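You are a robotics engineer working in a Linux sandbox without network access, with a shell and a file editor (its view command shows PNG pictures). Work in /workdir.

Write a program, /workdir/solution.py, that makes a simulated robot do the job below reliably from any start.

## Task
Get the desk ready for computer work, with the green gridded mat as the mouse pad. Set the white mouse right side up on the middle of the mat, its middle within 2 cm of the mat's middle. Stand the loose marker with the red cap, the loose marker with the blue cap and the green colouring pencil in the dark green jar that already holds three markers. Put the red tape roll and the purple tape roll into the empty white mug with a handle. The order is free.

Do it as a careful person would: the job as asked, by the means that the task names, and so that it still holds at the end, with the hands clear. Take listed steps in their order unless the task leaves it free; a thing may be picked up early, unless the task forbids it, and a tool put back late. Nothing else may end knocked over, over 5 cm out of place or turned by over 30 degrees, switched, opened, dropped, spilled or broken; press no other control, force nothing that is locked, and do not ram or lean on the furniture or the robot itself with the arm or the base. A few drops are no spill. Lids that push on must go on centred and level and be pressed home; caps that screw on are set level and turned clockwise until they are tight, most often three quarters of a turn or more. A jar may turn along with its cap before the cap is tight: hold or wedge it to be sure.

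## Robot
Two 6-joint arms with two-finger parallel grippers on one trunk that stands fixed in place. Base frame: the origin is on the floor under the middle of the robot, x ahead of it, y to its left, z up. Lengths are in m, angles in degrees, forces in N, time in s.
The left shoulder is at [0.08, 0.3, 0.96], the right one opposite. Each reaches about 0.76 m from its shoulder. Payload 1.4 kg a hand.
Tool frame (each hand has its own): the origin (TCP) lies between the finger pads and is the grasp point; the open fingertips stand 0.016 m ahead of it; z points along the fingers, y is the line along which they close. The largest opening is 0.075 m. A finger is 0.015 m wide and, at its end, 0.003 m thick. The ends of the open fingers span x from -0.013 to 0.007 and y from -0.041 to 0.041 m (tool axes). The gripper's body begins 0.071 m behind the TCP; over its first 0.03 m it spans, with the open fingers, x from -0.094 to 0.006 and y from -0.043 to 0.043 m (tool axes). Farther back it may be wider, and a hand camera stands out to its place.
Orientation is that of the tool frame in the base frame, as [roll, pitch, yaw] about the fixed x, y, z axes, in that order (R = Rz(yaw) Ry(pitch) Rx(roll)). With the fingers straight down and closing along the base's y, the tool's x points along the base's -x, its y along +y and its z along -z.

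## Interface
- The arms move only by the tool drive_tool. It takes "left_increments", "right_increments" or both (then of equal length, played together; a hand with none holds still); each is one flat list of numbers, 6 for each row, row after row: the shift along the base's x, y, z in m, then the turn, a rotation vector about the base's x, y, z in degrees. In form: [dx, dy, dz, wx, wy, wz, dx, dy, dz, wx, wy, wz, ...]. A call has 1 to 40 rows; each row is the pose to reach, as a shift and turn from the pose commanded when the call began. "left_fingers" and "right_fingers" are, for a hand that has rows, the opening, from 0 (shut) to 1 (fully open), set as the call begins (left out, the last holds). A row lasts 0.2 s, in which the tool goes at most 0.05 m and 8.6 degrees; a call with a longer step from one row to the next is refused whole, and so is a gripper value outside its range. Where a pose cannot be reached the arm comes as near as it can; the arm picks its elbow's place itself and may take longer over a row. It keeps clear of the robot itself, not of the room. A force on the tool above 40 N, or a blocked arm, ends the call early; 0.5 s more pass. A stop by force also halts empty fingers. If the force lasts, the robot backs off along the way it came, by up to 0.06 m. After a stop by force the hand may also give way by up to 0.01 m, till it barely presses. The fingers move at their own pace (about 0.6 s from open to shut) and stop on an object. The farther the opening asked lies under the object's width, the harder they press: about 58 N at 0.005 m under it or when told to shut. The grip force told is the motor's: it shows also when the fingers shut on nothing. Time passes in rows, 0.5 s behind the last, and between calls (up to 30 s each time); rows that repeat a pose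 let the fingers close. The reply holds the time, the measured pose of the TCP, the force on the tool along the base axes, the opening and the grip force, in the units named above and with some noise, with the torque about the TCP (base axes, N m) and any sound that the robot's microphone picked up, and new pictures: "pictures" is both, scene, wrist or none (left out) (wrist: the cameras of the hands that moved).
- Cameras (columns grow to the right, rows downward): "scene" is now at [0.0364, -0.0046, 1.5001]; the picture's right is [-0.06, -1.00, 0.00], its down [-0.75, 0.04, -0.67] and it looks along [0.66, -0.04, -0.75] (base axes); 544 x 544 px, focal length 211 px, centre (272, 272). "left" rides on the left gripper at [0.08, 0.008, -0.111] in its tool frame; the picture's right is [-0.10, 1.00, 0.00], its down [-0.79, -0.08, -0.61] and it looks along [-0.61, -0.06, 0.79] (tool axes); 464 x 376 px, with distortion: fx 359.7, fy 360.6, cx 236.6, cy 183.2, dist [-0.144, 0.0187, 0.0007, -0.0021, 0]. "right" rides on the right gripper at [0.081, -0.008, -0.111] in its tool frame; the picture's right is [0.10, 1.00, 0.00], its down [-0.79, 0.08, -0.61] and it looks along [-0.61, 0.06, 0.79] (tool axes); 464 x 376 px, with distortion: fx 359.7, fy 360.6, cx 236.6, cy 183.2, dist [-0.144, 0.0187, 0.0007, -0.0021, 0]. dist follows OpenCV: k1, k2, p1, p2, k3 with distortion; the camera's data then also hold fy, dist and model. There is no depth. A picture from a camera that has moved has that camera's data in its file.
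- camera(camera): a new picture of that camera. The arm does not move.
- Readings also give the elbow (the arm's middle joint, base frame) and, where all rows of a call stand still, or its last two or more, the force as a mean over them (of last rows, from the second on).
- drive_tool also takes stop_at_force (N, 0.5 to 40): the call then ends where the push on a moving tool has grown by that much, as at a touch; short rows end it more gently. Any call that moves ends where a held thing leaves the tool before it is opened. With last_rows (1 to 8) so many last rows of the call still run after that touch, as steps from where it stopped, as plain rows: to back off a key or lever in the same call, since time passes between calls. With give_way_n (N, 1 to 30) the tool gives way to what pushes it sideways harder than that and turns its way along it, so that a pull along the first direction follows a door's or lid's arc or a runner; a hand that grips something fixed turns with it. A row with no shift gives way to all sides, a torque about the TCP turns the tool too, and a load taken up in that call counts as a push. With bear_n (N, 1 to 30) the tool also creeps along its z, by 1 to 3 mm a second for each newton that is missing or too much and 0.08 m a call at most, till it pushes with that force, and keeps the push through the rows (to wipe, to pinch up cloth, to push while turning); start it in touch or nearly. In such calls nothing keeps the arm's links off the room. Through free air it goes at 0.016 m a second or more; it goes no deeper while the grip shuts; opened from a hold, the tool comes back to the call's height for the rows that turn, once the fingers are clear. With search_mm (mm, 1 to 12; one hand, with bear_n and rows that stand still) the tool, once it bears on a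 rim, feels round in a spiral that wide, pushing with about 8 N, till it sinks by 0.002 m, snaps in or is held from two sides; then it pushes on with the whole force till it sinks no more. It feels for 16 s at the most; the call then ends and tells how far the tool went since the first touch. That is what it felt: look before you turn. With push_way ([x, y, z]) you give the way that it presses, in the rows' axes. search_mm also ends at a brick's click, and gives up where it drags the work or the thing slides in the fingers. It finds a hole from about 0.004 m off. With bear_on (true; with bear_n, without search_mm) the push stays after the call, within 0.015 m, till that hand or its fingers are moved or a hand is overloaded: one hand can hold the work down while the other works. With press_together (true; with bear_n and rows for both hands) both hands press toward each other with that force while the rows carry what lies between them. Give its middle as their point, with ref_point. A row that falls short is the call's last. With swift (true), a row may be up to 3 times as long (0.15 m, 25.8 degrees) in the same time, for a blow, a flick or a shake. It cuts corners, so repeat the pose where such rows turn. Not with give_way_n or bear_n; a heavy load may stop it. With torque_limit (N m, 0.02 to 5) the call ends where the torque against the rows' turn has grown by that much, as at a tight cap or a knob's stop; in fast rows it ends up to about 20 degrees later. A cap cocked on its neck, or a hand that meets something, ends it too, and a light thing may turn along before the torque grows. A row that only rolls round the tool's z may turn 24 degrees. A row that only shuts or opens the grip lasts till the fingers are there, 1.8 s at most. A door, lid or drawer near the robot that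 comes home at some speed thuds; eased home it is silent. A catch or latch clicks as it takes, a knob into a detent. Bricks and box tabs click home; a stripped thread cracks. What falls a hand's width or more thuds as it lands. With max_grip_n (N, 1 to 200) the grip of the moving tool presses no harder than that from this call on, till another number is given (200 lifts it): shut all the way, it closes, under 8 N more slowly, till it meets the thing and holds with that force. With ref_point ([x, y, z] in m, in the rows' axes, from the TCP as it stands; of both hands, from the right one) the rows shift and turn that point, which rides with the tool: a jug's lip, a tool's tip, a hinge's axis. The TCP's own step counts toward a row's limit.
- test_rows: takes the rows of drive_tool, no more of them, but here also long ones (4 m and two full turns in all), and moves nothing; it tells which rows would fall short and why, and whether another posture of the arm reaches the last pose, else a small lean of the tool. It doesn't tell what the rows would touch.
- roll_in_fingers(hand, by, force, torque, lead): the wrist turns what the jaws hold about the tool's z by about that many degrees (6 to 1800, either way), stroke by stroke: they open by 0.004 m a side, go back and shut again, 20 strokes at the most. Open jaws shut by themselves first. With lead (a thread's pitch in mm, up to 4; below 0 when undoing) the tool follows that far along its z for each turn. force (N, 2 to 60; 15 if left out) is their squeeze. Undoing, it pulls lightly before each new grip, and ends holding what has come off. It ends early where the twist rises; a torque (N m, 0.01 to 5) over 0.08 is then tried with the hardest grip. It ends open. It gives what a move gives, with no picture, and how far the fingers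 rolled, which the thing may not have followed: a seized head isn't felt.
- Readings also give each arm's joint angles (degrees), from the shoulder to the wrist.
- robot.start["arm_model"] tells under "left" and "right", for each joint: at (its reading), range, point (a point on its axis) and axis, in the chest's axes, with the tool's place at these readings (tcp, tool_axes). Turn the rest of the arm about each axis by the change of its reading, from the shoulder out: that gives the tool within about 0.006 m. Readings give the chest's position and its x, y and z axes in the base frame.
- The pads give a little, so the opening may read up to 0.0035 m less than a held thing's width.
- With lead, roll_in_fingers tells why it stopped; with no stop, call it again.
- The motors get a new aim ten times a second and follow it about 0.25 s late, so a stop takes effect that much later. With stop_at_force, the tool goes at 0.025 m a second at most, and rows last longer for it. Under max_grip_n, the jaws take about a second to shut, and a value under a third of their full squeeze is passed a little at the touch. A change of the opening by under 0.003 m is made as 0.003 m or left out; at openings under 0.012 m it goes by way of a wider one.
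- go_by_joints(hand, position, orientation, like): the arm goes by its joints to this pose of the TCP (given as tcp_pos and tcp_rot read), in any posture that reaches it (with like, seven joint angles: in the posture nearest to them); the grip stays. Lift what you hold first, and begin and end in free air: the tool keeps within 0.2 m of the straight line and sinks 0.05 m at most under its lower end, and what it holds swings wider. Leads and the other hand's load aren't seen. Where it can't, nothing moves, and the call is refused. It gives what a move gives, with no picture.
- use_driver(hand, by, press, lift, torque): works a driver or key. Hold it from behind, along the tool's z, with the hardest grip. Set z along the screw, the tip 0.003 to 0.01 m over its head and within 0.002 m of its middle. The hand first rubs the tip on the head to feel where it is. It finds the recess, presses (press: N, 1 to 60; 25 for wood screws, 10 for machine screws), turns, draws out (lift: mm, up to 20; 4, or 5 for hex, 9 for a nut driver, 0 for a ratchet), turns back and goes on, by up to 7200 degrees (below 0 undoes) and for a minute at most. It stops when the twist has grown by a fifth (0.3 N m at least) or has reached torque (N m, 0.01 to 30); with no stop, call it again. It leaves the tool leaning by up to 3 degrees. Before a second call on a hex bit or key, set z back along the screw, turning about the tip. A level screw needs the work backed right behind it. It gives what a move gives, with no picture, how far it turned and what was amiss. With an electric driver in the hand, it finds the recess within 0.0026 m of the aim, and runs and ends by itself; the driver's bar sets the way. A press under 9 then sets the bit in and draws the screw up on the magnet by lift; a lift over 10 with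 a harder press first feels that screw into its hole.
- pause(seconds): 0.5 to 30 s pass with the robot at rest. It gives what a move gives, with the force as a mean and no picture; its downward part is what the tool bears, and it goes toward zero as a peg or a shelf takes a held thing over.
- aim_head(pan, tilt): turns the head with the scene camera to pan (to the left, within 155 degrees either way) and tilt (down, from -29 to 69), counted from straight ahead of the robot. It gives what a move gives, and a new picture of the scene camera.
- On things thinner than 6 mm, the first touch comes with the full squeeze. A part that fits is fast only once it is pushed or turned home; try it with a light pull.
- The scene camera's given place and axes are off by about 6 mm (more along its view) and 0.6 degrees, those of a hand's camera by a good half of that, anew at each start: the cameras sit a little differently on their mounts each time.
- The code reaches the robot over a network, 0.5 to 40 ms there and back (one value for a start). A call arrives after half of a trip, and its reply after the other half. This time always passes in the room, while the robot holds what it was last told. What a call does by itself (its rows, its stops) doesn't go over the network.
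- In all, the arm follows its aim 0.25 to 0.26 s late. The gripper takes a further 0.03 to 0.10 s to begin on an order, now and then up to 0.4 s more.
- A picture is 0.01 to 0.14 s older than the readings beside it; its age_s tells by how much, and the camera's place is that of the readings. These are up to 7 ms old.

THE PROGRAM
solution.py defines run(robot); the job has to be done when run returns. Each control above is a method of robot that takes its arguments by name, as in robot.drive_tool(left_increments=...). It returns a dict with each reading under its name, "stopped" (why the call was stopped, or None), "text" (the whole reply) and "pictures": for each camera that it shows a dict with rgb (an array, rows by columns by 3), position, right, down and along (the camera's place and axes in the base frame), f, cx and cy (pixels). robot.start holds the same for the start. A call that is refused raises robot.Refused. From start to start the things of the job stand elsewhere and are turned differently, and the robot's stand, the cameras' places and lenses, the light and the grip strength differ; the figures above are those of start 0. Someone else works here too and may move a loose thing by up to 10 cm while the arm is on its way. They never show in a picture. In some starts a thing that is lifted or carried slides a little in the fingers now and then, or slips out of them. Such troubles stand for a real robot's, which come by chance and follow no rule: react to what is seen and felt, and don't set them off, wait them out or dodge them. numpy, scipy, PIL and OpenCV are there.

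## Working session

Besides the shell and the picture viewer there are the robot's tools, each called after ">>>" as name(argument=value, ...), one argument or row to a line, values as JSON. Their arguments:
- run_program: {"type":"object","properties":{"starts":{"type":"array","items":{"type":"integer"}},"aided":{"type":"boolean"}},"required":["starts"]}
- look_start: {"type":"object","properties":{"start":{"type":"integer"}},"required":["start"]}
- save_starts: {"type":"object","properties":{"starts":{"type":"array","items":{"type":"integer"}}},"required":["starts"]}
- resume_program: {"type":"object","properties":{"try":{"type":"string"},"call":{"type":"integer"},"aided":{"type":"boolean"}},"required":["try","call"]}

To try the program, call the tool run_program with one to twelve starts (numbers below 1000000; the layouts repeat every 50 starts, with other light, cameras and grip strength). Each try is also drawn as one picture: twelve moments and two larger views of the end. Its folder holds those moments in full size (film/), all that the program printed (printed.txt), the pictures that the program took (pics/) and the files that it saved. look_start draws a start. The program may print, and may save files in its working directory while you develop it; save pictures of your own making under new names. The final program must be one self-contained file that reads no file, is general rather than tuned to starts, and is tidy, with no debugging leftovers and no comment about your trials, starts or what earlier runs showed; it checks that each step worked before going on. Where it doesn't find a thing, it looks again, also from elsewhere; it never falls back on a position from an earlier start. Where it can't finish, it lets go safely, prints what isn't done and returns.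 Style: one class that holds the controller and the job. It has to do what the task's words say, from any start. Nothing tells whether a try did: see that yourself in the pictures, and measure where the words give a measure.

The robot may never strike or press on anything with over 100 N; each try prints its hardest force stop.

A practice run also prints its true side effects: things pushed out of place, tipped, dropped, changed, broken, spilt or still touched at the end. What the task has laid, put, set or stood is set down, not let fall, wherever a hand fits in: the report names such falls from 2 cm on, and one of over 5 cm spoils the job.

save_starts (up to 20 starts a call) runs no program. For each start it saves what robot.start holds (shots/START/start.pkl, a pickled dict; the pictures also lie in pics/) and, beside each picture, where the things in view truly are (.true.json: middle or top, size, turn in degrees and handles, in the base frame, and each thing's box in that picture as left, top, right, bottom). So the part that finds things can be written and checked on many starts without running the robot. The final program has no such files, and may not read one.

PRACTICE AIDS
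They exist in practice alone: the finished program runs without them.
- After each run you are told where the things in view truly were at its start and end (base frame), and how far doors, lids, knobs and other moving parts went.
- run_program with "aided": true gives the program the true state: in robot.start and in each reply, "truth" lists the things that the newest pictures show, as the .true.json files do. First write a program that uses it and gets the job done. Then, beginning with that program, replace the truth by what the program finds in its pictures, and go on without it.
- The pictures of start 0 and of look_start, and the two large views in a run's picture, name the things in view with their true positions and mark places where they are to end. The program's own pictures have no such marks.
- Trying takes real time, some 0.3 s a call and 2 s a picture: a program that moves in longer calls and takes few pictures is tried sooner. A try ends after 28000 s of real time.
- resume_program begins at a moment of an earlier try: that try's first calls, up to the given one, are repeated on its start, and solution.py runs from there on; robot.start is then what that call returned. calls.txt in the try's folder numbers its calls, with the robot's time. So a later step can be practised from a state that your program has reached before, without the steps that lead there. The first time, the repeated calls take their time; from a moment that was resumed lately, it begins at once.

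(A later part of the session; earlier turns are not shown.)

```bash
cd /workdir && cat src/m_*.py src/n_*.py src/o_*.py
```

```text
# ---------------------------------------------------------------- the job

class DeskJob:
    """The robot, what is known of the desk, and the steps of the job. A step that fails raises RuntimeError."""

    def __init__(self, robot):
        self.robot = robot
        self.reply = robot.start
        self.arms = [make_arm(robot.start, hand) for hand in ("left", "right")]
        self.head_error = np.zeros(6)
        self.bearing = np.radians(robot.start["head pan, tilt"][0])
        self.mat, self.desk, self.furniture = None, None, []
        self.mug = make_thing("white mug", MUG, ("white", None))
        self.jar = make_thing("dark green jar", JAR, ("olive", None))
        self.standing = [self.mug, self.jar, make_thing("candle", CANDLE, ("dark", None))]
        self.mouse = make_thing("white mouse", MOUSE, ("white",))
        self.loose = [make_thing("red tape roll", ROLL, ("red", "red"), self.mug),
                      make_thing("purple tape roll", ROLL, ("purple", "purple"), self.mug),
                      make_thing("marker with the red cap", MARKER, ("red", "white"), self.jar),
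                      make_thing("marker with the blue cap", MARKER, ("blue", "white"), self.jar),
                      make_thing("green pencil", PENCIL, ("green", "green"), self.jar), self.mouse]

    # ---- readings

    def call(self, control, **arguments):
        self.reply = {**self.reply, **getattr(self.robot, control)(**arguments)}
        return self.reply

    def joints(self, arm):
        q = read_joints(self.reply, arm.hand)
        return q - JOINT_PLAY * np.clip((arm.aim - q) / np.radians(0.12), -1, 1)

    def pose(self, arm):
        return true_pose(arm, self.joints(arm))

    def width(self, arm):
        return self.reply[arm.hand + "_grip_width"]

    def head_view(self, pan, tilt):
        reply = self.call("aim_head", pan=float(np.clip(np.degrees(pan), -150, 150)), tilt=float(np.degrees(tilt)))
        return corrected_head(make_view(reply["pictures"]["scene"]), self.head_error)

    def hand_view(self, arm):
        self.drive(arm, [arm.aim], pictures="wrist")
        view = make_view(self.reply["pictures"][arm.hand])
        place, axes = eye_pose(arm, self.joints(arm))
        return changed(view, place=place, axes=axes)

    # ---- motion

    def drive(self, arm, path, opening=None, **options):
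        """Play joint waypoints, one a row. False if the robot ended the move early."""
        if opening is not None:
            arm.opening = opening
            options[arm.hand + "_fingers"] = float(opening / FULL_OPENING)
        for first in range(0, len(path), 40):
            part = np.array(path[first:first + 40])
            places, axes = forward(arm, part)
            rows = np.c_[places - arm.command[0], np.degrees(turn_vector(axes @ arm.command[1].T))]
            reply = self.robot.drive_tool(**{arm.hand + "_increments": rows.ravel().tolist()}, **options)
            self.reply = {**self.reply, **reply}
            if reply["stopped"] or "out of reach" in reply["text"]:
                arm.command, arm.aim = read_pose(reply, arm.hand), read_joints(reply, arm.hand)
                return False
            arm.command, arm.aim = (places[-1], axes[-1]), part[-1]
        return True

    def rows_to(self, arm, start, goal, step=0.04):
        """Evenly spaced joint waypoints whose tool steps fit into rows."""
        fine = np.linspace(start, goal, 31)
        places, axes = forward(arm, fine)
        shift = length(np.diff(places, axis=0)).max()
        swing = length(turn_vector(axes[1:] @ axes[:-1].transpose(0, 2, 1))).max()
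        count = int(np.ceil(30 * max(shift / step, swing / np.radians(190 * step), 1e-6)))
        return list(np.linspace(start, goal, count + 1)[1:])

    def travel(self, arm, waypoints, step=0.04, **options):
        """Go through joint waypoints, leading each joint by what friction holds it back."""
        path, last, lead = [], self.joints(arm), arm.aim - self.joints(arm)
        for goal in waypoints:
            way = goal - last
            lead = np.clip(lead + 4 * way, *JOINT_DRAG)
            command = np.clip(goal + lead, arm.limits[:, 0] + 0.005, arm.limits[:, 1] - 0.005)
            path += self.rows_to(arm, path[-1] if path else arm.aim, command, step)
            last = goal
        return self.drive(arm, path + path[-1:], **options)

    def settle(self, arm, goal, tolerance=0.0015):
        """Nudge the command until the tool rests at the goal."""
        for _ in range(3):
            if length(true_pose(arm, goal)[0] - self.pose(arm)[0]) < tolerance:
                break
            gap, lead = goal - self.joints(arm), arm.aim - self.joints(arm)
            breakaway = np.where(gap > 0, np.maximum(lead, 0.7 * JOINT_DRAG[1]), np.minimum(lead, 0.7 * JOINT_DRAG[0]))
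            command = np.where(np.abs(gap) > np.radians(0.1), goal + breakaway, arm.aim)
            if not self.drive(arm, [command] * 2):
                raise RuntimeError("the arm was stopped")

    def slide(self, arm, place, axes=None, step=0.02, **options):
        """Move the tool along a straight line; returns the joints at its end."""
        start, start_axes = self.pose(arm)
        path = straight(arm, start, start_axes, place, start_axes if axes is None else axes, step)
        if np.isnan(path).any() or not self.travel(arm, path, 1.5 * step, **options):
            raise RuntimeError("a straight move could not be finished")
        return path[-1]

    def lower(self, arm, place, axes):
        """Bring the tool down to a place in short steps, as far as it goes freely; returns the height left."""
        way = self.pose(arm)[0] - place
        for left in np.r_[np.arange(length(way) - 0.015, 0.012, -0.015), 0.008, 0.004, 0.0]:
            goal = place + left * unit(way)
            self.slide(arm, goal, axes, step=0.01)
            if self.pose(arm)[0][2] > goal[2] + 0.006:
                break
        return self.pose(arm)[0][2] - place[2]

    def move(self, arm, goal, solids=None, **options):
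        """Go to a posture round the things on the desk and the other arm."""
        solids = (solids or self.solids()) + [self.outline(self.other(arm))]
        path = find_path(arm, self.joints(arm), goal, solids)
        if path is None or not self.travel(arm, path, **options):
            raise RuntimeError(f"the {arm.hand} arm does not get through")

    def grip(self, arm, opening):
        self.drive(arm, [arm.aim] * 3, opening)
        arm.opening = self.width(arm)

    def other(self, arm):
        return self.arms[arm is self.arms[0]]

    def outline(self, arm):
        return outline_of(arm, self.joints(arm), arm.opening, arm.load)

    def solids(self, *left_out):
        """What the arms keep away from, but for some things."""
        names = [thing.name for thing in left_out]
        return self.furniture + [solid for thing in self.standing + self.loose
                                 if thing.place is not None and thing.name not in names for solid in solids_of(thing)]

    def folded(self, arm, azimuth):
        """Joints that hold the hand high and close to its shoulder."""
        return inverse(arm, at_height(arm.base + 0.29 * level(azimuth), DESK + 0.27), tool_axes(azimuth, 0.25))

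    def park(self, arm):
        """Swing the arm outward until it no longer hides the desk from the head."""
        outward = -arm.sign
        goal = self.folded(arm, outward * min(np.radians(35) + 1.6 * max(outward * self.bearing, 0), np.radians(135)))
        if length(goal - self.joints(arm)) > 0.08:
            self.move(arm, goal)

    def park_both(self):
        for arm in sorted(self.arms, key=lambda arm: -self.pose(arm)[0][2]):
            self.park(arm)

    # ---- calibration

    def calibrate(self):
        for arm in self.arms:
            self.travel(arm, [self.folded(arm, arm.sign * self.joints(arm)[0])])
        self.calibrate_head()
        self.survey(self.loose)
        for arm in self.arms:
            if not any(self.calibrate_arm(arm, seed) for seed in range(3)):
                raise RuntimeError(f"the {arm.hand} hand's camera cannot make out the mat's grid")

    def calibrate_head(self):
        for offset in np.radians([0, 45, -45, 90, -90]):
            mat = find_mat(self.head_view(self.bearing + offset, np.radians(50)))
            if mat is not None:
                break
            self.park_both()
        else:
            raise RuntimeError("the mat is nowhere to be seen")
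        self.bearing = heading(mat)
        self.park_both()
        views = [self.head_view(self.bearing + pan, tilt)
                 for pan, tilt in np.radians([[0, 68], [40, 55], [-40, 55], [-25, 30], [25, 30], [0, 28]])]
        found = find_mat(views[0])
        self.mat, self.head_error = fit_mat(views, mat if found is None else found)

    def calibration_poses(self, arm, solids, seed):
        """Postures from which the hand camera sees the mat, chosen to tell the most about the arm."""
        middle = at_height(self.mat, MAT_TOP)
        lean, side, roll, distance, dx, dy = np.random.default_rng(seed).uniform(
            [-0.3, -0.7, -2.0, 0.2, -0.04, -0.04], [1.0, 0.7, 2.0, 0.34, 0.04, 0.04], (6000, 6)).T
        axes = tool_axes(heading(middle - arm.base), lean, side, roll)
        look = axes @ unit([-0.45, 0, 0.89])
        places = middle + np.c_[dx, dy, 0 * dx] - look * distance[:, None] - axes @ arm.eye
        q = inverse(arm, places, axes)
        q = q[(joint_room(arm, q) > 0.08) & (places[:, 2] > DESK + 0.13) & (look[:, 2] < -0.6)
              & (places[:, 2] + (axes @ arm.eye)[:, 2] > DESK + 0.2) & (length((places - middle)[:, :2]) < 0.14)]
        q = q[clearance(arm, q, solids, FULL_OPENING, NO_LOAD) > 0.02]
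        place, axes = eye_pose(arm, q, 0 * ERROR_SPREAD)
        slopes = []
        for error in np.diag(ERROR_SPREAD):
            moved, turned = eye_pose(arm, q, error)
            slopes.append(np.c_[(moved - place) / 0.001, turn_vector(turned @ axes.transpose(0, 2, 1)) / 0.003])
        slopes = np.stack(slopes, -1)
        gains = slopes.transpose(0, 2, 1) @ slopes
        known, chosen = np.eye(len(ERROR_SPREAD)), []
        for _ in range(8):
            chosen.append(np.argmax(np.linalg.slogdet(known + gains)[1]))
            known = known + gains[chosen[-1]]
            gains[length(q - q[chosen[-1]]) < 0.3] = 0
        return sorted(q[chosen], key=lambda joints: joints[5])

    def calibrate_arm(self, arm, seed):
        """Measure the arm's errors over the mat; False if the pictures do not bear them out."""
        solids = [changed(solid, radius=solid.radius + 0.02, top=solid.top + 0.02) for solid in self.solids()]
        sightings, views = [], []
        for q in self.calibration_poses(arm, solids, seed):
            self.move(arm, q, solids)
            views.append(self.hand_view(arm))
            seen = pose_from_grid(views[-1], self.mat)
            if seen is not None:
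                sightings.append((self.joints(arm), *seen))
                arm.error = fit_arm(arm, sightings)
        self.park(arm)
        if self.follow_mat(self.overview()) or len(sightings) < 6:
            arm.error = 0 * ERROR_SPREAD
            return False
        arm.error = fit_arm(arm, sightings, eye_shift(arm, np.mean([view.rgb for view in views], 0)))
        arm.tone = desk_tone(views, self.mat, finger_mask(arm, FULL_OPENING))
        return (length(arm_misfit(arm, sightings, arm.error)[:, :3]) < 0.003).sum() >= 6

    # ---- looking

    def overview(self, pan=0.0, tilt=0.45):
        """The desk as the head sees it; it is largest toward the picture's edge."""
        view = self.head_view(self.bearing + pan, tilt)
        free = np.ones(view.rgb.shape[:2])
        return painted(view, desk_tone([view], self.mat, free), free)

    def close_view(self, arm):
        return painted(self.hand_view(arm), arm.tone, finger_mask(arm, self.width(arm)))

    def look_at(self, points, way, distance):
        """A close view of some points, from the nearer arm that gets there."""
        for arm in sorted(self.arms, key=lambda arm: length(points.mean(0) - arm.base)):
            q = viewpoint(arm, points, way, self.solids(), distance=distance)
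            if q is not None:
                self.park(self.other(arm))
                self.move(arm, q, opening=FULL_OPENING)
                return self.close_view(arm)
        return self.overview()

    def follow_mat(self, view):
        """Note the mat's new place if it has been moved, and tell whether it has."""
        found = find_mat(view)
        mat = self.mat if found is None else fit_mat([view], found, 0.01)[0]
        moved = length((mat - self.mat)[:2]) + 0.1 * abs(np.sin(mat[2] - self.mat[2])) > 0.006
        self.mat = mat if moved else self.mat
        return moved

    def uncluttered(self, view, thing):
        """The view without the tall things that would be mistaken for this one."""
        for tall in self.standing:
            if tall is not thing and tall.place is not None:
                view = without(view, covered(view, can(tall, 0.0, tall.shape.height + 0.04 * (tall is self.jar)), 1))
        return view

    def locate(self, view, thing, doubted=None):
        """Search the whole desk for a thing, but not at a doubted place; True if it is found."""
        view = self.uncluttered(view, thing)
        if doubted is not None:
            view = without(view, covered(view, can(changed(thing, place=doubted), 0.0, thing.shape.height)))
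        found = search_desk(view, thing, self.desk)
        thing.place, thing.axes = (found.place, found.axes) if found.score > 0.42 else (None, None)
        if thing is self.mug and thing.place is not None:
            thing.axes = about("z", handle_yaw(view, thing))
        return thing.place is not None

    def survey(self, things):
        """Look over the desk for these things, with the arms out of the way."""
        self.park_both()
        view = self.overview()
        self.follow_mat(view)
        if self.desk is None:
            self.desk, self.furniture = find_desk(view, self.mat, self.bearing)
        for thing in self.standing:
            if thing.place is None or search_near(view, thing, sliding(thing.shape) / 2, 1).score < 0.35:
                self.locate(view, thing, thing.missed_at)
        for thing in things:
            self.locate(view, thing, thing.missed_at)

    def further_views(self):
        """The desk from other turns of the head, and then part by part from the hands."""
        yield from (self.overview(pan, tilt) for pan, tilt in ((0.5, 0.6), (-0.5, 0.6)))
        corners = combinations((-0.06, 0.06), (-0.06, 0.06), (0.0,))
        for aside, ahead in ((0.7, -0.45), (0.7, 0.6), (0.0, 0.6), (0.0, -0.45), (-0.7, -0.45), (-0.7, 0.6)):
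            middle = np.r_[self.desk.half * [ahead, aside], DESK]
            yield self.look_at(self.desk.place + (middle + corners) @ self.desk.axes.T, -UP, 0.3)

    def seek(self, thing):
        """Look for a thing from more and more places."""
        if not any(self.locate(view, thing) for view in self.further_views()):
            raise RuntimeError(f"the {thing.name} is nowhere to be seen")

    def measure(self, view, thing):
        """Correct the pose of a thing from a close view."""
        on_mat = (np.abs((thing.place - at_height(self.mat, 0.0)) @ about("z", self.mat[2]))[:2] < MAT_HALF).all()
        thing.place = at_height(thing.place, (MAT_TOP if on_mat else DESK) + thing.shape.height / 2)
        found = search_near(view, thing, sliding(thing.shape), 6)
        if found.score < 0.4:
            thing.missed_at, thing.place = thing.place, None
            raise RuntimeError(f"the {thing.name} is not where it was seen")
        thing.place, thing.axes, thing.missed_at = found.place, found.axes, None

    def measure_hold(self, view, arm, thing):
        """Correct how a thing lies in the fingers; returns the view without it."""
        tool, axes = self.pose(arm)
        held = changed(thing, place=tool + axes @ arm.hold.place, axes=axes @ arm.hold.axes)
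        swivel = 0.04 * axes[:, 1]
        moves = np.array([np.r_[0.002 * axes[:, 0], 0, 0, 0], np.r_[0.001 * axes[:, 2], 0, 0, 0],
                          np.r_[np.cross(swivel, held.place - tool - axes @ FINGER_TIP), swivel]])
        found = search_near(view, held, moves, 8)
        if found.score > 0.4:
            held = found
            self.carry(arm, changed(arm.hold, place=(held.place - tool) @ axes, axes=axes.T @ held.axes))
        balls = load_of(thing.shape, held.place, held.axes)
        corners = balls[:, None, :3] + balls[:, None, 3:] * combinations(*[(-1, 1)] * 3)
        return without(view, covered(view, corners.reshape(-1, 3)))

    def inspect(self, vessel):
        """Make sure of a vessel from close by; returns the view."""
        if vessel.place is None:
            self.seek(vessel)
        way = level(self.bearing) * (0.35 if vessel is self.mug else 0.8) - UP
        view = self.look_at(can(vessel, 0.03, vessel.shape.height + 0.02)[::4], way, 0.28)
        self.measure(view, vessel)
        return view
```

```bash
cd /workdir && cat src/p_*.py; cat harness.py; cat rp.py; cat ed.py dev.py
```

```text
    # ---- planning

    def deliveries(self, arm, thing, hold):
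        """The strokes that bring a held thing to where it belongs."""
        if thing.vessel is self.mug:
            floor = VESSEL_FLOOR + ROLL.height * sum(other.done for other in self.loose if other.vessel is self.mug)
            return mug_strokes(arm, hold, self.mug, floor, self.solids(thing, self.mug))
        if thing.vessel is self.jar:
            return jar_strokes(arm, hold, self.jar, self.solids(thing, self.jar) + solids_of(self.jar)[:1])
        ahead = self.desk.axes[:, 0] * np.copysign(1, self.desk.axes[:, 0] @ thing.axes[:, 0])
        swings = np.radians(np.arange(-40, 41, 10))
        return lay_strokes(arm, hold, at_height(self.mat, MAT_TOP), heading(ahead) + swings, (swings / 0.3) ** 2,
                           self.solids(thing))

    def direct_grasp(self, arm, thing):
        """The best grasp after which the same hand can deliver the thing, or None."""
        options, tried = [], set()
        for grasp in grasps_of(arm, thing, self.solids(thing)):
            hold = hold_of(thing.shape, grasp)
            style = tuple(np.round(np.r_[hold.place[:2] / 0.01, hold.axes[0, 2] / 0.05]))
            if style not in tried:
                tried.add(style)
                stroke = cheapest(self.deliveries(arm, thing, hold))
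                options += [changed(grasp, cost=grasp.cost + stroke.cost, relay=None)] if stroke else []
            if len(options) > 7 or len(tried) > 23:
                break
        return min(options, key=lambda grasp: grasp.cost, default=None)

    def relay_stroke(self, arm, thing, hold, taker):
        """The best way to lay a held thing on the mat within easy reach of an arm, or None."""
        x, y, yaws = combinations(np.linspace(-0.08, 0.08, 5), np.linspace(-0.06, 0.06, 5), np.arange(24) * np.pi / 12).T
        spots = at_height(self.mat, MAT_TOP) + at_height(np.c_[x, y], 0.0) @ about("z", self.mat[2]).T
        far = np.maximum(*(length((spots - each.base)[:, :2]) for each in (arm, taker)))
        askew = np.sin(yaws - heading(spots - taker.base)) * thing.shape.half[0]
        strokes = lay_strokes(arm, hold, spots, yaws, 0.0, self.solids(thing))
        return cheapest(strokes, 30 * ramp(far, 0.4, 1.4) + (askew / 0.03) ** 2 + 5 * np.hypot(x, y))

    def relay_grasp(self, arm, thing, taker):
        """The best grasp to lay a thing on the mat, from where the taker delivers it, or None."""
        for grasp in grasps_of(arm, thing, self.solids(thing), near_end=False)[:40:8]:
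            hold = hold_of(thing.shape, grasp)
            stroke = self.relay_stroke(arm, thing, hold, taker)
            if stroke:
                laid = changed(thing, place=stroke.places[-1] + stroke.axes @ hold.place, axes=stroke.axes @ hold.axes)
                onward = self.direct_grasp(taker, laid)
                return onward and changed(grasp, cost=grasp.cost + stroke.cost + onward.cost + 3, relay=taker)
        return None

    def plan(self, thing):
        """The best grasp on a thing; its relay is the arm that takes over on the mat, if one has to."""
        options = [grasp for grasp in (self.direct_grasp(arm, thing) for arm in self.arms) if grasp]
        if thing.relays < 2 + thing.failures and not any(grasp.cost < 7 for grasp in options):
            options += filter(None, (self.relay_grasp(arm, thing, taker) for arm in self.arms for taker in self.arms))
        if not options:
            raise RuntimeError(f"there is no way to take hold of the {thing.name}")
        return min(options, key=lambda grasp: grasp.cost)

    # ---- handling

    def carry(self, arm, hold):
        arm.hold, arm.load = hold, load_of(hold.shape, hold.place, hold.axes) if hold else NO_LOAD

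    def holds(self, arm):
        """Whether the fingers are as far apart as what they should hold."""
        return arm.hold is not None and abs(self.width(arm) - arm.hold.shape.pinched) < 0.004

    def check_hold(self, arm, thing):
        if not self.holds(arm):
            raise RuntimeError(f"the {thing.name} is not in the hand")

    def release(self, arm, opening):
        self.grip(arm, opening)
        self.carry(arm, None)

    def reach_for(self, thing):
        """Hold a hand over a thing and see exactly how it lies; returns the grasp."""
        for _ in range(4):
            grasp = self.plan(thing)
            self.park(self.other(grasp.arm))
            self.move(grasp.arm, grasp.hover, opening=grasp.opening)
            before = changed(thing)
            self.measure(self.close_view(grasp.arm), thing)
            if length(thing.place - before.place + (thing.axes - before.axes) @ grasp.place) < 0.007:
                return grasp
        raise RuntimeError(f"the {thing.name} does not lie still")

    def pick(self, thing, grasp):
        arm, axes = grasp.arm, thing.axes @ grasp.axes
        hover, above, place = approach((thing.place + thing.axes @ grasp.place)[None], axes[None])[0]
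        try:
            self.slide(arm, above, axes)
            self.settle(arm, self.slide(arm, place + 0.015 * UP, axes, step=0.01))
            self.slide(arm, place, axes, step=0.008)
            self.grip(arm, 0.0)
            tool, turned = self.pose(arm)
            hold = hold_of(thing.shape, grasp)
            hold.place[[0, 2]] = ((thing.place - tool) @ turned)[[0, 2]]
            self.carry(arm, hold)
            if self.holds(arm):
                thing.place = None
            else:
                self.release(arm, grasp.opening)
        finally:
            self.slide(arm, above, axes, step=0.01)
            self.slide(arm, hover, axes)
        self.check_hold(arm, thing)

    def lay(self, arm, thing, stroke):
        """Set the held thing down on the mat and let go."""
        if stroke is None:
            raise RuntimeError(f"there is no room for the {thing.name} on the mat")
        hover, above, place = stroke.places
        self.move(arm, stroke.joints[0])
        self.check_hold(arm, thing)
        try:
            self.settle(arm, self.slide(arm, above, stroke.axes))
            self.lower(arm, place - 0.002 * UP, stroke.axes)
            thing.place, thing.axes = place + stroke.axes @ arm.hold.place, stroke.axes @ arm.hold.axes
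            self.release(arm, arm.hold.opening)
        finally:
            self.slide(arm, above, stroke.axes, step=0.012)
            self.slide(arm, hover, stroke.axes)

    def watch(self, arm, stroke):
        """Bring the other hand to where its camera sees the jar and the held pen from the side."""
        watcher = self.other(arm)
        foot, way = pen_ends(arm.hold)
        pen = stroke.places[0] + (foot - np.outer([0.0, 0.06, 0.11], way)) @ stroke.axes.T
        side = stroke.axes[:, 1] * np.sign(stroke.axes[:, 1] @ (pen[0] - watcher.base))
        q = viewpoint(watcher, np.r_[pen, can(self.jar, 0.05, JAR.height)[::6]], side - 0.5 * UP,
                      self.solids() + [self.outline(arm)], [outline_of(arm, stroke.joints, arm.opening, NO_LOAD)], 0.28)
        if q is None:
            raise RuntimeError("the other hand cannot get a view of the jar")
        self.move(watcher, q, opening=FULL_OPENING)

    def view_of_vessel(self, arm, thing):
        """A close view of the vessel before which the hand stands, without that hand's fingers."""
        view = self.close_view(arm if thing.vessel is self.mug else self.other(arm))
        if thing.vessel is self.jar:
            tool, axes = self.pose(arm)
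            view = without(view, covered(view, tool + finger_points(arm.opening, FINGER_PROFILE[:, 0]) @ axes.T))
        return view

    def line_up(self, arm, thing, blocked):
        """Bring the held thing before its vessel and measure both; returns a stroke unlike the blocked ones."""
        stroke = None
        for _ in range(4):
            strokes = self.deliveries(arm, thing, arm.hold)
            extra = sum(8 * ramp(apart(strokes.axes, axes), 0.5, 0.0) for axes in blocked)
            last, stroke = stroke, cheapest(strokes, extra + (15 * apart(strokes.axes, stroke.axes) if stroke else 0))
            if stroke is None:
                raise RuntimeError(f"the {thing.name} cannot be brought into the {thing.vessel.name}")
            if last and length(stroke.places - last.places).max() < 0.012 and apart(stroke.axes, last.axes) < 0.1:
                self.settle(arm, self.slide(arm, stroke.places[0], stroke.axes, step=0.01))
                return stroke
            if thing.vessel is self.jar:
                self.watch(arm, stroke)
            self.move(arm, stroke.joints[0])
            self.settle(arm, stroke.joints[0])
            view = self.view_of_vessel(arm, thing)
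            self.check_hold(arm, thing)
            self.measure(self.measure_hold(view, arm, thing), thing.vessel)
        raise RuntimeError(f"the {thing.name} does not stay before the {thing.vessel.name}")

    def put_in(self, arm, thing):
        """Lower the held thing into its vessel and let go; where it sticks, try from another side."""
        blocked = []
        while arm.hold and len(blocked) < 3:
            stroke = self.line_up(arm, thing, blocked)
            way_out = list(stroke.places[-2::-1])
            try:
                self.slide(arm, stroke.places[-2], stroke.axes, step=0.008)
                if self.lower(arm, stroke.places[-1], stroke.axes) < 0.02:
                    self.release(arm, thing.shape.released)
                    if thing.vessel is self.jar:
                        way_out = [stroke.places[-1] + 0.04 * unit(at_height(-stroke.axes[:, 2], 0.5))]
            finally:
                for place in way_out:
                    self.slide(arm, place, stroke.axes, step=0.012)
            blocked.append(stroke.axes)
        if arm.hold:
            raise RuntimeError(f"the {thing.name} does not go into the {thing.vessel.name}")

    def is_in(self, thing, view):
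        return colour_within(view, thing) > 0.5e-4

    def put_away(self, thing):
        """Bring one thing to its place, or to the mat for another grasp."""
        if thing.vessel and thing.vessel.place is None:
            self.inspect(thing.vessel)
        if thing.place is None:
            thing.done = bool(thing.vessel) and self.is_in(thing, self.inspect(thing.vessel))
            if thing.done:
                return
            self.seek(thing)
        grasp = self.reach_for(thing)
        arm = grasp.arm
        self.pick(thing, grasp)
        if grasp.relay:
            thing.relays += 1
            self.lay(arm, thing, self.relay_stroke(arm, thing, arm.hold, grasp.relay))
        elif thing.vessel:
            self.put_in(arm, thing)
            if not (self.is_in(thing, self.view_of_vessel(arm, thing)) or self.is_in(thing, self.inspect(thing.vessel))):
                raise RuntimeError(f"the {thing.name} is not to be seen in the {thing.vessel.name}")
            thing.done = True
        else:
            self.lay(arm, thing, cheapest(self.deliveries(arm, thing, arm.hold)))
            self.measure(self.close_view(arm), thing)
            if length((thing.place - self.mat)[:2]) > 0.008:
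                raise RuntimeError("the mouse is off the middle of the mat")
            thing.done = True

    def recover(self, thing):
        """Lay down what a hand still holds."""
        for arm in self.arms:
            if self.holds(arm):
                self.park(self.other(arm))
                self.lay(arm, thing, self.relay_stroke(arm, thing, arm.hold, arm))
            elif arm.hold:
                self.release(arm, arm.hold.opening)

    # ---- the whole job

    def attempt(self, step, *arguments):
        """Run a step and tell whether it worked."""
        try:
            step(*arguments)
            return True
        except (RuntimeError, self.robot.Refused) as error:
            print(f"Trouble: {error}.")
            return False

    def pending(self):
        return [thing for thing in self.loose if not thing.done and thing.failures < 6]

    def check_result(self):
        """Take up again whatever is not in its place after all."""
        self.survey(self.loose)
        for thing in self.loose:
            if thing.done and thing.place is not None:
                thing.done = thing is self.mouse and length((thing.place - self.mat)[:2]) < 0.014
                thing.failures += not thing.done

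    def tidy(self):
        self.calibrate()
        for vessel in (self.jar, self.mug):
            self.attempt(self.inspect, vessel)
        while self.pending():
            thing = min(self.pending(), key=lambda thing: thing.failures // 3)
            self.survey(self.pending())
            if not self.attempt(self.put_away, thing):
                thing.failures += 1
                if not any(self.attempt(self.recover, thing) for _ in range(3)):
                    raise RuntimeError(f"the {thing.name} could not be laid down")
            if not self.pending():
                self.check_result()

    def work(self):
        self.attempt(self.tidy)
        self.attempt(self.park_both)
        left = [thing.name for thing in self.loose if not thing.done]
        print("Not done: " + ", ".join(left) + "." if left else "The desk is ready.")


def run(robot):
    DeskJob(robot).work()


import pickle as _pk, traceback as _tb, time as _tm, copy as _cp
_LOG=[]; _F=open('dbg.txt','w'); _VIEWS={}; _STATES={}
np.set_printoptions(precision=3,suppress=True,linewidth=200)
def dbg(*a): print(f'[{len(_LOG)-1+_OFF[0]}]',*a,file=_F,flush=True)
_OFF=[0]
class _Rec:
    def __init__(s,r): s._r=r; s.start=r.start; s.Refused=r.Refused; _LOG.append(('start',{},r.start))
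    def __getattr__(s,n):
        def f(**k):
            o=getattr(s._r,n)(**k); _LOG.append((n,k,o))
            ex=[l for l in o['text'].split('\n') if not l.startswith(('left_','right_','time_s','chest','head','taken')) and 'joints allow' not in l]
            if ex or o.get('stopped'): dbg('  reply:',o.get('stopped'),ex)
            return o
        return f
def _save():
    for n,k,r in _LOG:
        for p in (r.get('pictures') or {}).values():
            if 'rgb' in p: p['png']=cv2.imencode('.png',p.pop('rgb'))[1]
    _pk.dump(_LOG,open('log.pkl','wb')); _pk.dump((_VIEWS,_STATES),open('extra.pkl','wb'))
_NAMES={'pen':('paint marker','colouring pencil'),'roll':('washi tape roll',),'mouse':('wireless mouse',),'jar':('marker jar',),'mug':('blank mug',)}
def _terr(t):
    T=[u for u in _LOG[-1][2].get('truth',[]) if u['name'] in _NAMES.get(t.shape.kind,())]
    if not T: return ''
    P=[np.array(u['centre'])-(level(np.radians(u['yaw']))*.0185 if t.shape is MUG else 0) for u in T]
    return 'err '+str((min([t.place-p for p in P],key=length)*1000).round().astype(int))
def mm(v): return (np.asarray(v)*1000).round().astype(int)
def _wrap(owner,name,after=None,before=None):
    f=owner[name] if isinstance(owner,dict) else getattr(owner,name)
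    def g(*a,**k):
        if before: before(*a,**k)
        t0=_tm.time(); r=f(*a,**k)
        if after: after(r,_tm.time()-t0,*a,**k)
        return r
    owner.__setitem__(name,g) if isinstance(owner,dict) else setattr(owner,name,g)
def _state(j):
    d={k:v for k,v in vars(j).items() if k not in('robot','reply')}
    keep=[a.lens.rgb for a in j.arms]
    for a in j.arms: a.lens.rgb=None
    b=_pk.dumps(d)
    for a,r in zip(j.arms,keep): a.lens.rgb=r
    return b
def _unstate(j,b):
    d=_pk.loads(b); ref=j.standing+j.loose; vars(j).update(d)
    for t,r in zip(j.standing+j.loose,ref): t.shape=r.shape
    for a in j.arms:
        a.lens.rgb=np.zeros((376,464,3),'f4')
        if a.hold: a.hold.shape=[t.shape for t in ref if t.shape.kind==a.hold.shape.kind and t.shape.radius==a.hold.shape.radius][0]
G=globals()
_wrap(G,'search_desk',lambda r,dt,v,t,d: (t.place is None or length(t.place-r.place)>.008 or r.score<.6) and dbg(f'   desk {t.name[-12:]} {r.score:.2f}',mm(r.place[:2]),round(np.degrees(heading(r.axes[:,0]))),_terr(r)))
_wrap(G,'search_near',lambda r,dt,v,t,m,s: s>1 and dbg(f'   near {t.name[-12:]} {r.score:.2f} shift',mm(r.place-t.place),f'{np.degrees(apart(r.axes,t.axes)):.1f}deg',_terr(r)) or (s<=1 and r.score<.5 and dbg(f'   still {t.name} {r.score:.2f}')))
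_wrap(G,'colour_within',lambda r,dt,v,t: dbg(f'   within {t.name} {r*1e4:.2f}'))
_wrap(G,'find_desk',lambda r,dt,*a: dbg('desk',[np.r_[mm(b.place[:2]@b.axes[:2,:2]-b.half),mm(b.place[:2]@b.axes[:2,:2]+b.half)].tolist() for b in [r[0]]+r[1][2:]],np.degrees(heading(r[0].axes[:,0])).round(1)))
_wrap(G,'fit_arm',lambda r,dt,a,S,sh=None: sh is not None and dbg('fit',a.hand,len(S),np.degrees(r[:6]).round(1),'hand',(r[18:]*1000).round(1),'resid',(1000*length(arm_misfit(a,S,r)[:,:3])).round(1)))
_wrap(G,'find_path',lambda r,dt,*a,**k: (r is None or dt>3) and dbg('   path',None if r is None else len(r),f'{dt:.1f}s'))
def _keepview(r,dt,j,*a): _VIEWS[len(_LOG)-1]=(r.place,r.axes,_state(j))
_wrap(DeskJob,'hand_view',_keepview); _wrap(DeskJob,'head_view',_keepview)
_wrap(DeskJob,'calibrate_head',lambda r,dt,j: dbg('mat',mm(j.mat[:2]),np.degrees(j.mat[2]).round(1),j.head_error))
_wrap(DeskJob,'follow_mat',lambda r,dt,j,v: r and dbg('MAT MOVED',j.mat))
def _sv(j,things): _STATES[len(_LOG)-1+_OFF[0]]=_state(j); dbg('survey t=',j.reply['time_s'])
_wrap(DeskJob,'survey',before=_sv)
_wrap(DeskJob,'plan',lambda g,dt,j,t: dbg(f' plan {t.name} {g.arm.hand} cost {g.cost:.1f} relay {g.relay and g.relay.hand} {dt:.0f}s z',(t.axes@g.axes)[:,2].round(2)))
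_wrap(DeskJob,'grip',lambda r,dt,j,a,o: dbg(f'  grip {o:.3f} -> {j.width(a)}',mm(j.pose(a)[0]),j.reply[a.hand+'_wrist_force']))
_wrap(DeskJob,'lower',lambda r,dt,j,a,p,R: dbg('  lower left',mm(j.pose(a)[0]-p),j.reply[a.hand+'_wrist_force']))
_wrap(DeskJob,'line_up',lambda r,dt,j,a,t,b: dbg(f'  lined up cost {r.cost:.1f}',mm(r.places[-1]),r.axes[:,2].round(2),'hold',mm(a.hold.place),'err',mm(j.pose(a)[0]-r.places[0])))
_print=print
def _attempt(s,step,*a):
    try: step(*a); return True
    except (RuntimeError,s.robot.Refused) as e: _print(f'Trouble: {e}.'); dbg('TROUBLE',e,[f.name for f in _tb.extract_tb(e.__traceback__) if f.name not in('g','_attempt')]); return False
DeskJob.attempt=_attempt
def main(robot):
    j=DeskJob(robot)
    if 'STATE' in G:
        import base64; _OFF[0]=STATE_AT; _unstate(j,base64.b64decode(STATE)); j.calibrate=lambda:None
        _i=j.inspect; n=[0]
        def once(v):
            n[0]+=1
            if n[0]>2: return _i(v)
        j.inspect=once
    j.work(); dbg('end t=',j.reply['time_s'])
def run(robot):
    try: main(_Rec(robot))
    except Exception: print(_tb.format_exc()[-1500:]); dbg(_tb.format_exc())
    finally: _save()
from dev import *
_C={}
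def load(run):
    if run not in _C: _C.clear(); _C[run]=(log(run),)+pickle.load(open(f'/workdir/runs/{run}/extra.pkl','rb'))
    return _C[run]
def jobat(run,i):
    L,V,S=load(run); j=DeskJob(Record(start=L[0][2] if 'arm_model' in L[0][2] and len(L[0][2].get('pictures') or {})==3 else shot(0))); cur={}
    for n,k,o in L[:i+1]: cur={**cur,**o}
    j.reply=cur; pl,ax,b=V[i]; d=pickle.loads(b); ref=j.standing+j.loose; vars(j).update(d)
    for t,r in zip(j.standing+j.loose,ref): t.shape=r.shape; t.colours=r.colours
    for a in j.arms:
        a.lens.rgb=np.zeros((376,464,3),'f4'); a.error=np.r_[a.error,np.zeros(len(ERROR_SPREAD)-len(a.error))]
        if a.hold: a.hold.shape=min([t.shape for t in ref],key=lambda s:abs(s.radius-a.hold.shape.radius))
    c,p=list(L[i][2]['pictures'].items())[0]; v=changed(make_view(p),place=pl,axes=ax)
    if c=='scene': f=np.ones(v.rgb.shape[:2]); v=painted(v,desk_tone([v],j.mat,f),f) if j.mat is not None else v; a=None
    else: a=j.arms[c=='right']; v=painted(v,a.tone,finger_mask(a,j.width(a))) if a.tone is not None else v
    return j,v,a
def zoom(v,centre,z,things,size=460,img=None):
    c=project(v,centre); M=np.array([[z,0,size/2-z*c[0]],[0,z,size/2-z*c[1]]]); im=cv2.warpAffine(np.float32(v.rgb if img is None else img),M,(size,size),flags=cv2.INTER_CUBIC).clip(0,255).astype('u1')
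    for t,col in zip(things,[(255,255,0),(0,255,255),(255,0,255),(255,128,0)]):
        pts=edges_of(t.shape,((v.place-t.place)@t.axes)[None])[0][0]@t.axes.T+t.place
        for p in project(v,pts)*z+M[:,2]: cv2.circle(im,tuple(np.round(p*4).clip(-9999,9999).astype(int).tolist()),5,col,-1,cv2.LINE_AA,2)
    return im
def heldof(j,a,t):
    p,R=j.pose(a); return changed(t,place=p+R@a.hold.place,axes=R@a.hold.axes)
def sub(f,a,b):
    import glob
    f=glob.glob(f'/workdir/src/{f}*')[0] if '.' not in f else f
    s=open(f).read(); assert a in s,(f,a); open(f,'w').write(s.replace(a,b))
import glob,pickle,json,sys,time
exec(''.join(open(f).read() for f in sorted(glob.glob('/workdir/src/*.py'))))
np.set_printoptions(precision=2,suppress=True,linewidth=200)
def truth(s):
    seen={}
    for c in ('scene','left','right'):
        for t in json.load(open(f'/workdir/shots/{s}/pics/000_{c}.true.json'))['things']: seen[(t['name'],tuple(t['centre']))]=t
    return list(seen.values())
def shot(s): return pickle.load(open(f'/workdir/shots/{s}/start.pkl','rb'))
def log(run): return pickle.load(open(f'/workdir/runs/{run}/log.pkl','rb'))
def sheet(ims,n=3,name='/workdir/v/a.png'):
    ims=[np.clip(i,0,255).astype('u1') for i in ims]; ims=[np.dstack([i]*3) if i.ndim==2 else i for i in ims]
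    ims=[i if i.shape==ims[0].shape else cv2.resize(i,ims[0].shape[1::-1]) for i in ims]
    while len(ims)%n: ims.append(ims[0]*0)
    cv2.imwrite(name,np.vstack([np.hstack(ims[i:i+n]) for i in range(0,len(ims),n)])[...,::-1])
def log(run):
    L=pickle.load(open(glob.glob(f'/workdir/runs/{run}/log.pkl')[0],'rb'))
    for n,k,r in L:
        for p in (r.get('pictures') or {}).values():
            if 'png' in p: p['rgb']=cv2.imdecode(p.pop('png'),1)
    return L
```

```bash
cd /workdir && ls runs runs/008_start9 runs/008_start9/film; cat runs/008_start9/dbg.txt; cat runs/008_start9/printed.txt; cat v3.py e8.py; cat runs/008_start5/dbg.txt
```

```text
runs:
003_start0
004_start14
004_start2
005_start2
006_start2
007_start2
008_start12
008_start21
008_start5
008_start9

runs/008_start9:
calls.txt
dbg.txt
extra.pkl
film
film.png
log.pkl
pics
printed.txt
solution.py

runs/008_start9/film:
00_0s.png
01_5s.png
02_11s.png
03_12s.png
04_14s.png
05_16s.png
06_18s.png
07_20s.png
08_32s.png
09_38s.png
10_47s.png
11_47s.png
[11] mat [276 330] 134.9 [-0.    -0.002  0.003  0.001  0.001  0.011]
[11] survey t= 18.5
[12] desk [[288, -271, 664, 207], [294, 207, 419, 607], [510, 315, 664, 615]] 44.9
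[12]    desk white mug 0.77 [467 255] 0 err [0 0 0]
[12]    desk rk green jar 0.85 [323 513] 0 err [3 0 0]
[12]    desk candle 0.66 [140 404] 0 
[12]    desk ed tape roll 1.13 [297 224] 0 err [ 0 -2 -2]
[12]    desk le tape roll 0.20 [313 498] 0 err [  49 -139    0]
[12]    desk  the red cap 1.14 [263 170] 127 err [-1  0  0]
[12]    desk the blue cap 1.21 [394 144] 136 err [ 0 -1  0]
[12]    desk green pencil 1.30 [419 171] 129 err [-5  4  0]
[12]    desk white mouse 0.90 [501 414] 148 err [ 327 -114    0]
[19]   reply: None ["left hand out of reach, approached as far as the arm can: row 13 (row 13: the arm would meet the robot's body; short by 0.004 m and 2.0 degrees)"]
[19] TROUBLE the left arm does not get through ['tidy', 'calibrate', '<genexpr>', 'calibrate_arm', 'move']
[20] end t= 46.9
Trouble: the left arm does not get through.
Not done: red tape roll, purple tape roll, marker with the red cap, marker with the blue cap, green pencil, white mouse.
from dev import *
run=sys.argv[1]; L=log(run); ims=[]
want=[int(x) for x in sys.argv[2].split(',')] if len(sys.argv)>2 else None
for i,(n,k,o) in enumerate(L):
    for c,p in (o.get('pictures') or {}).items():
        if want is None: print(i,c,end='; ')
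        elif i in want:
            im=np.ascontiguousarray(p['rgb']); cv2.putText(im,f'{i} {c}',(5,18),0,.6,(255,255,0),2); ims.append(im)
if ims: sheet(ims,int(sys.argv[3]) if len(sys.argv)>3 else 3)
from rp import *
run,i=sys.argv[1],int(sys.argv[2]); L,V,S=load(run); j,v,a=jobat(run,i); nxt=min(k for k in V if k>i); j2,_,_=jobat(run,nxt)
z=4; c=project(v,at_height(j2.mat,DESK)); M=np.array([[z,0,700-z*c[0]],[0,z,330-z*c[1]]]); im=cv2.warpAffine(v.rgb,M,(1400,600),flags=cv2.INTER_CUBIC).clip(0,255).astype('u1')
f=lambda P:np.round(project(v,P)*z+M[:,2]).astype(np.int32)
for b in [j2.desk]+j2.furniture[2:]:
    cv2.polylines(im,[f(at_height(b.place+at_height(np.array([[1,1],[1,-1],[-1,-1],[-1,1]])*b.half,0)@b.axes.T,DESK))],True,(255,0,255),1)
for t in j2.standing+j2.loose:
    if t.place is not None:
        for p in f(edges_of(t.shape,((v.place-t.place)@t.axes)[None])[0][0]@t.axes.T+t.place): cv2.circle(im,tuple(p.tolist()),1,(255,255,0),-1)
sheet([im],1)
[11] mat [477  90] 90.0 [ 0.002 -0.004 -0.007  0.01  -0.001 -0.001]
[11] survey t= 17.6
[12] desk [[342, -228, 718, 338], [376, 338, 501, 738], [536, 362, 718, 662]] 0.5
[12]    desk white mug 0.73 [562 -99] 0 err [2 1 0]
[12]    desk rk green jar 0.87 [679 234] 0 err [0 1 0]
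[12]    desk candle 0.55 [661   0] 0 
[12]    desk ed tape roll 1.12 [417   0] 0 err [-3  0 -2]
[12]    desk le tape roll 1.13 [538 280] 0 err [-3  0  0]
[12]    desk  the red cap 1.35 [367 -90] -94 err [-1 -3  0]
[12]    desk the blue cap 1.16 [ 427 -131] 91 err [-3 -1  0]
[12]    desk green pencil 1.24 [ 477 -121] 90 err [-3  8  0]
[12]    desk white mouse 1.16 [412 277] 4 err [-3  1  0]
[30] fit left 8 [ 0.4 -0.9  0.5  2.9  2.3  0.4] hand [-0.1  0.2 -3.3] resid [21.6  1.8  1.5  0.4  0.6  0.9  1.   1.9]
[48] fit right 8 [-0.2  0.3 -0.1  0.2 -1.1  3.7] hand [ 0.9 -0.1 -4.7] resid [ 0.9  0.3 20.5  0.6  0.8  0.3  2.1  1.2]
[50]    near rk green jar 0.48 shift [-2 -1  0] 0.0deg err [-3  0  0]
[53]    near white mug 0.54 shift [-4  1  0] 0.0deg err [-3  2  0]
[53] survey t= 110.6
[55]  plan red tape roll right cost 7.1 relay None 5s z [ 0.34  0.06 -0.94]
[57]    near ed tape roll 1.04 shift [-3  1  0] 0.0deg err [-6  1  0]
[61]   grip 0.000 -> 0.0111 [413 -16 773] [-2.4, -0.9, 1.9]
[68]    near ed tape roll 0.81 shift [0 0 2] 0.6deg err [-4 -2  2]
[68]    near white mug 0.61 shift [-1 -3  0] 0.0deg err [-4  0  0]
[69]   lined up cost 8.2 [ 563 -105  811] [ 0.21  0.23 -0.95] hold [ 1 17 12] err [ 1  0 -1]
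[77]   lower left [ 2 -1  5] [-3.4, -2.5, 2.0]
[78]   grip 0.019 -> 0.0189 [ 565 -105  816] [-1.3, -1.3, 2.9]
[80]    within red tape roll 1.36
[80] survey t= 157.5
[82]  plan purple tape roll left cost 4.0 relay right 2s z [ 0.34  0.06 -0.94]
[84]    near le tape roll 0.86 shift [0 0 0] 0.0deg err [-3  0  0]
[91]   grip 0.000 -> 0.0108 [536 263 771] [0.6, 0.0, 2.0]
[100]   lower left [0 0 1] [-0.1, 1.7, 2.4]
[101]   grip 0.028 -> 0.0278 [414  -4 772] [-1.5, 1.5, 3.1]
[103] survey t= 196.1
[105]  plan purple tape roll right cost 1.0 relay None 1s z [ 0.34  0.06 -0.94]
[107]    near le tape roll 1.05 shift [-4  1  0] 0.0deg err [-5  1  0]
[114]   grip 0.000 -> 0.0108 [413  -4 773] [0.4, 1.2, 3.1]
[121]    near le tape roll 0.82 shift [-1 -2  3] 0.7deg err [-4 -3  4]
[121]    near white mug 0.64 shift [0 1 0] 0.0deg err [-4  0  0]
[125]   lined up cost 2.0 [ 564 -104  811] [ 0.21  0.23 -0.95] hold [ 2 16 10] err [ 0  0 -2]
[133]   lower left [ 1 -2  6] [-0.5, -0.5, 2.2]
[134]   grip 0.019 -> 0.0186 [ 565 -105  817] [0.0, -0.3, 3.0]
[136]    within purple tape roll 3.71
[136] survey t= 246.1
[138]  plan marker with the red cap left cost 3.7 relay left 1s z [-0.01 -0.09 -1.  ]
[140]    near  the red cap 1.11 shift [-1 -8  0] 0.9deg err [ -2 -11   0]
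[140]  plan marker with the red cap left cost 3.7 relay left 1s z [ 0.05 -0.09 -0.99]
[142]    near  the red cap 1.10 shift [-1 -1  0] 0.6deg err [ -3 -12   0]
[149]   grip 0.000 -> 0.0124 [ 361 -119  771] [2.8, -5.9, 3.1]
[157]   lower left [2 0 1] [-2.3, 2.2, 2.5]
[158]   grip 0.025 -> 0.0254 [438 121 772] [-1.3, 0.1, 1.5]
[160] survey t= 286.2
[162]  plan marker with the red cap left cost 0.1 relay None 0s z [-0.08  0.04 -1.  ]
[164]    near  the red cap 1.10 shift [ 2 -3  0] 0.0deg err [ 2 -4  0]
[169]   grip 0.000 -> 0.0127 [465 104 772] [0.3, -0.9, 2.4]
[174]    near  the red cap 1.11 shift [-1  0 -6] 1.0deg err [-5 -1  0]
[174]    near rk green jar 0.66 shift [-2  0  0] 0.0deg err [-5 -1  0]
[178]   lined up cost 0.0 [642 236 885] [ 0.99 -0.11 -0.07] hold [62  0 17] err [ 0  1 -1]
[186]   lower left [ 2 -2 19] [-3.2, 1.5, 2.6]
[187]   grip 0.019 -> 0.0197 [645 236 904] [-1.1, -0.3, 1.4]
[189]    within marker with the red cap 3.69
[189] survey t= 335.1
[192]  plan marker with the blue cap left cost 5.4 relay left 1s z [ 0.   -0.34 -0.94]
[194]    near the blue cap 0.97 shift [ 2 -1  0] 0.7deg err [-1 -2  0]
[201]   grip 0.000 -> 0.0127 [ 427 -129  771] [-3.6, 3.4, 2.9]
[208]   lower left [ 1 -1  1] [-1.3, 0.5, 1.9]
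[209]   grip 0.025 -> 0.0257 [416 130 772] [-1.4, 0.0, 1.9]
[211] survey t= 376.5
[213]  plan marker with the blue cap left cost 0.1 relay None 0s z [-0.08  0.04 -1.  ]
[215]    near the blue cap 1.11 shift [ 4 -3  0] 0.6deg err [ 1 -3  0]
[222]   grip 0.000 -> 0.0127 [472 100 771] [1.6, -1.3, 3.1]
[230]    near the blue cap 0.91 shift [ 0  0 -8] 0.5deg err [-4 -1 -5]
[230]    near rk green jar 0.66 shift [ 0 -2  0] 0.0deg err [-5 -2  0]
[232]   lined up cost 0.0 [643 234 884] [ 0.99 -0.11 -0.1 ] hold [60  0 19] err [ 0 -1  1]
[240]   lower left [ 2 -1 19] [-1.8, 0.8, 3.5]
[241]   grip 0.019 -> 0.0197 [645 234 903] [-0.9, 0.0, 1.9]
[243]    within marker with the blue cap 1.07
[243] survey t= 427.7
[246]  plan green pencil left cost 16.4 relay left 0s z [ 0.09 -0.42 -0.9 ]
[248]    near green pencil 0.89 shift [  1 -11   0] 1.1deg err [-1 -4  0]
[248]  plan green pencil left cost 18.1 relay left 0s z [ 0.15 -0.42 -0.9 ]
[250]    near green pencil 0.93 shift [-2  0  0] 0.3deg err [-3 -3  0]
[257]   grip 0.000 -> 0.0057 [ 474 -135  772] [-7.0, 7.0, 1.5]
[267]   lower left [0 0 2] [-2.2, -0.1, 1.7]
[268]   grip 0.020 -> 0.0197 [418 126 774] [-0.9, -1.1, 2.3]
[270] survey t= 473.3
[272]  plan green pencil left cost 0.0 relay None 0s z [-0.07  0.04 -1.  ]
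[274]    near green pencil 0.86 shift [ 1 -2  0] 0.8deg err [-8  2  0]
[281]   grip 0.000 -> 0.0059 [468  98 772] [5.9, -2.8, 2.7]
[288]    near green pencil 1.11 shift [-4  0 -4] 0.2deg err [ -8   1 -10]
[288]    near rk green jar 0.55 shift [-2  3  0] 0.0deg err [-6  0  0]
[290]   lined up cost 0.0 [639 237 901] [ 0.99 -0.11 -0.08] hold [69  0 18] err [ 0  1 -1]
[300]   lower left [ 0 -1  2] [-2.4, 0.0, 2.7]
[301]   grip 0.014 -> 0.0138 [639 236 903] [-3.1, 0.3, 2.3]
[303]    within green pencil 3.40
[303] survey t= 523.0
[306]  plan white mouse left cost 0.0 relay None 0s z [ 0.26  0.02 -0.97]
[308]    near white mouse 0.82 shift [ 2 -2  0] 1.8deg err [-1 -1  0]
[312]   grip 0.000 -> 0.057 [409 276 770] [-2.7, -0.7, 2.8]
[322]   lower left [1 0 3] [-3.8, 1.7, 1.3]
[323]   grip 0.075 -> 0.0748 [475  89 772] [-0.9, 0.8, 1.5]
[326]    near white mouse 1.17 shift [0 0 0] 1.0deg err [-2 -1  0]
[326] survey t= 558.1
[328]    desk ed tape roll 0.20 [660 218] 0 
[328]    desk le tape roll 0.02 [ 344 -225] 0 
[328]    desk  the red cap 0.39 [334 220] -98 err [-320  -15  -77]
[328]    desk the blue cap 0.24 [ 327 -230] 177 err [-327 -465  -77]
[328]    desk green pencil 0.21 [491 215] -1 err [-163  -20  -80]
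[328] end t= 563.5
```

```bash
cd /workdir && python3 v3.py 008_start9 && python3 e8.py 008_start9 12 && cp v/a.png v/b.png && python3 v3.py 008_start9 12,6,7,8,9,10 3
```

```text
0 scene; 0 right; 0 left; 3 scene; 6 scene; 7 scene; 8 scene; 9 scene; 10 scene; 11 scene; 12 scene; 14 left; 16 left; 18 left; 
```

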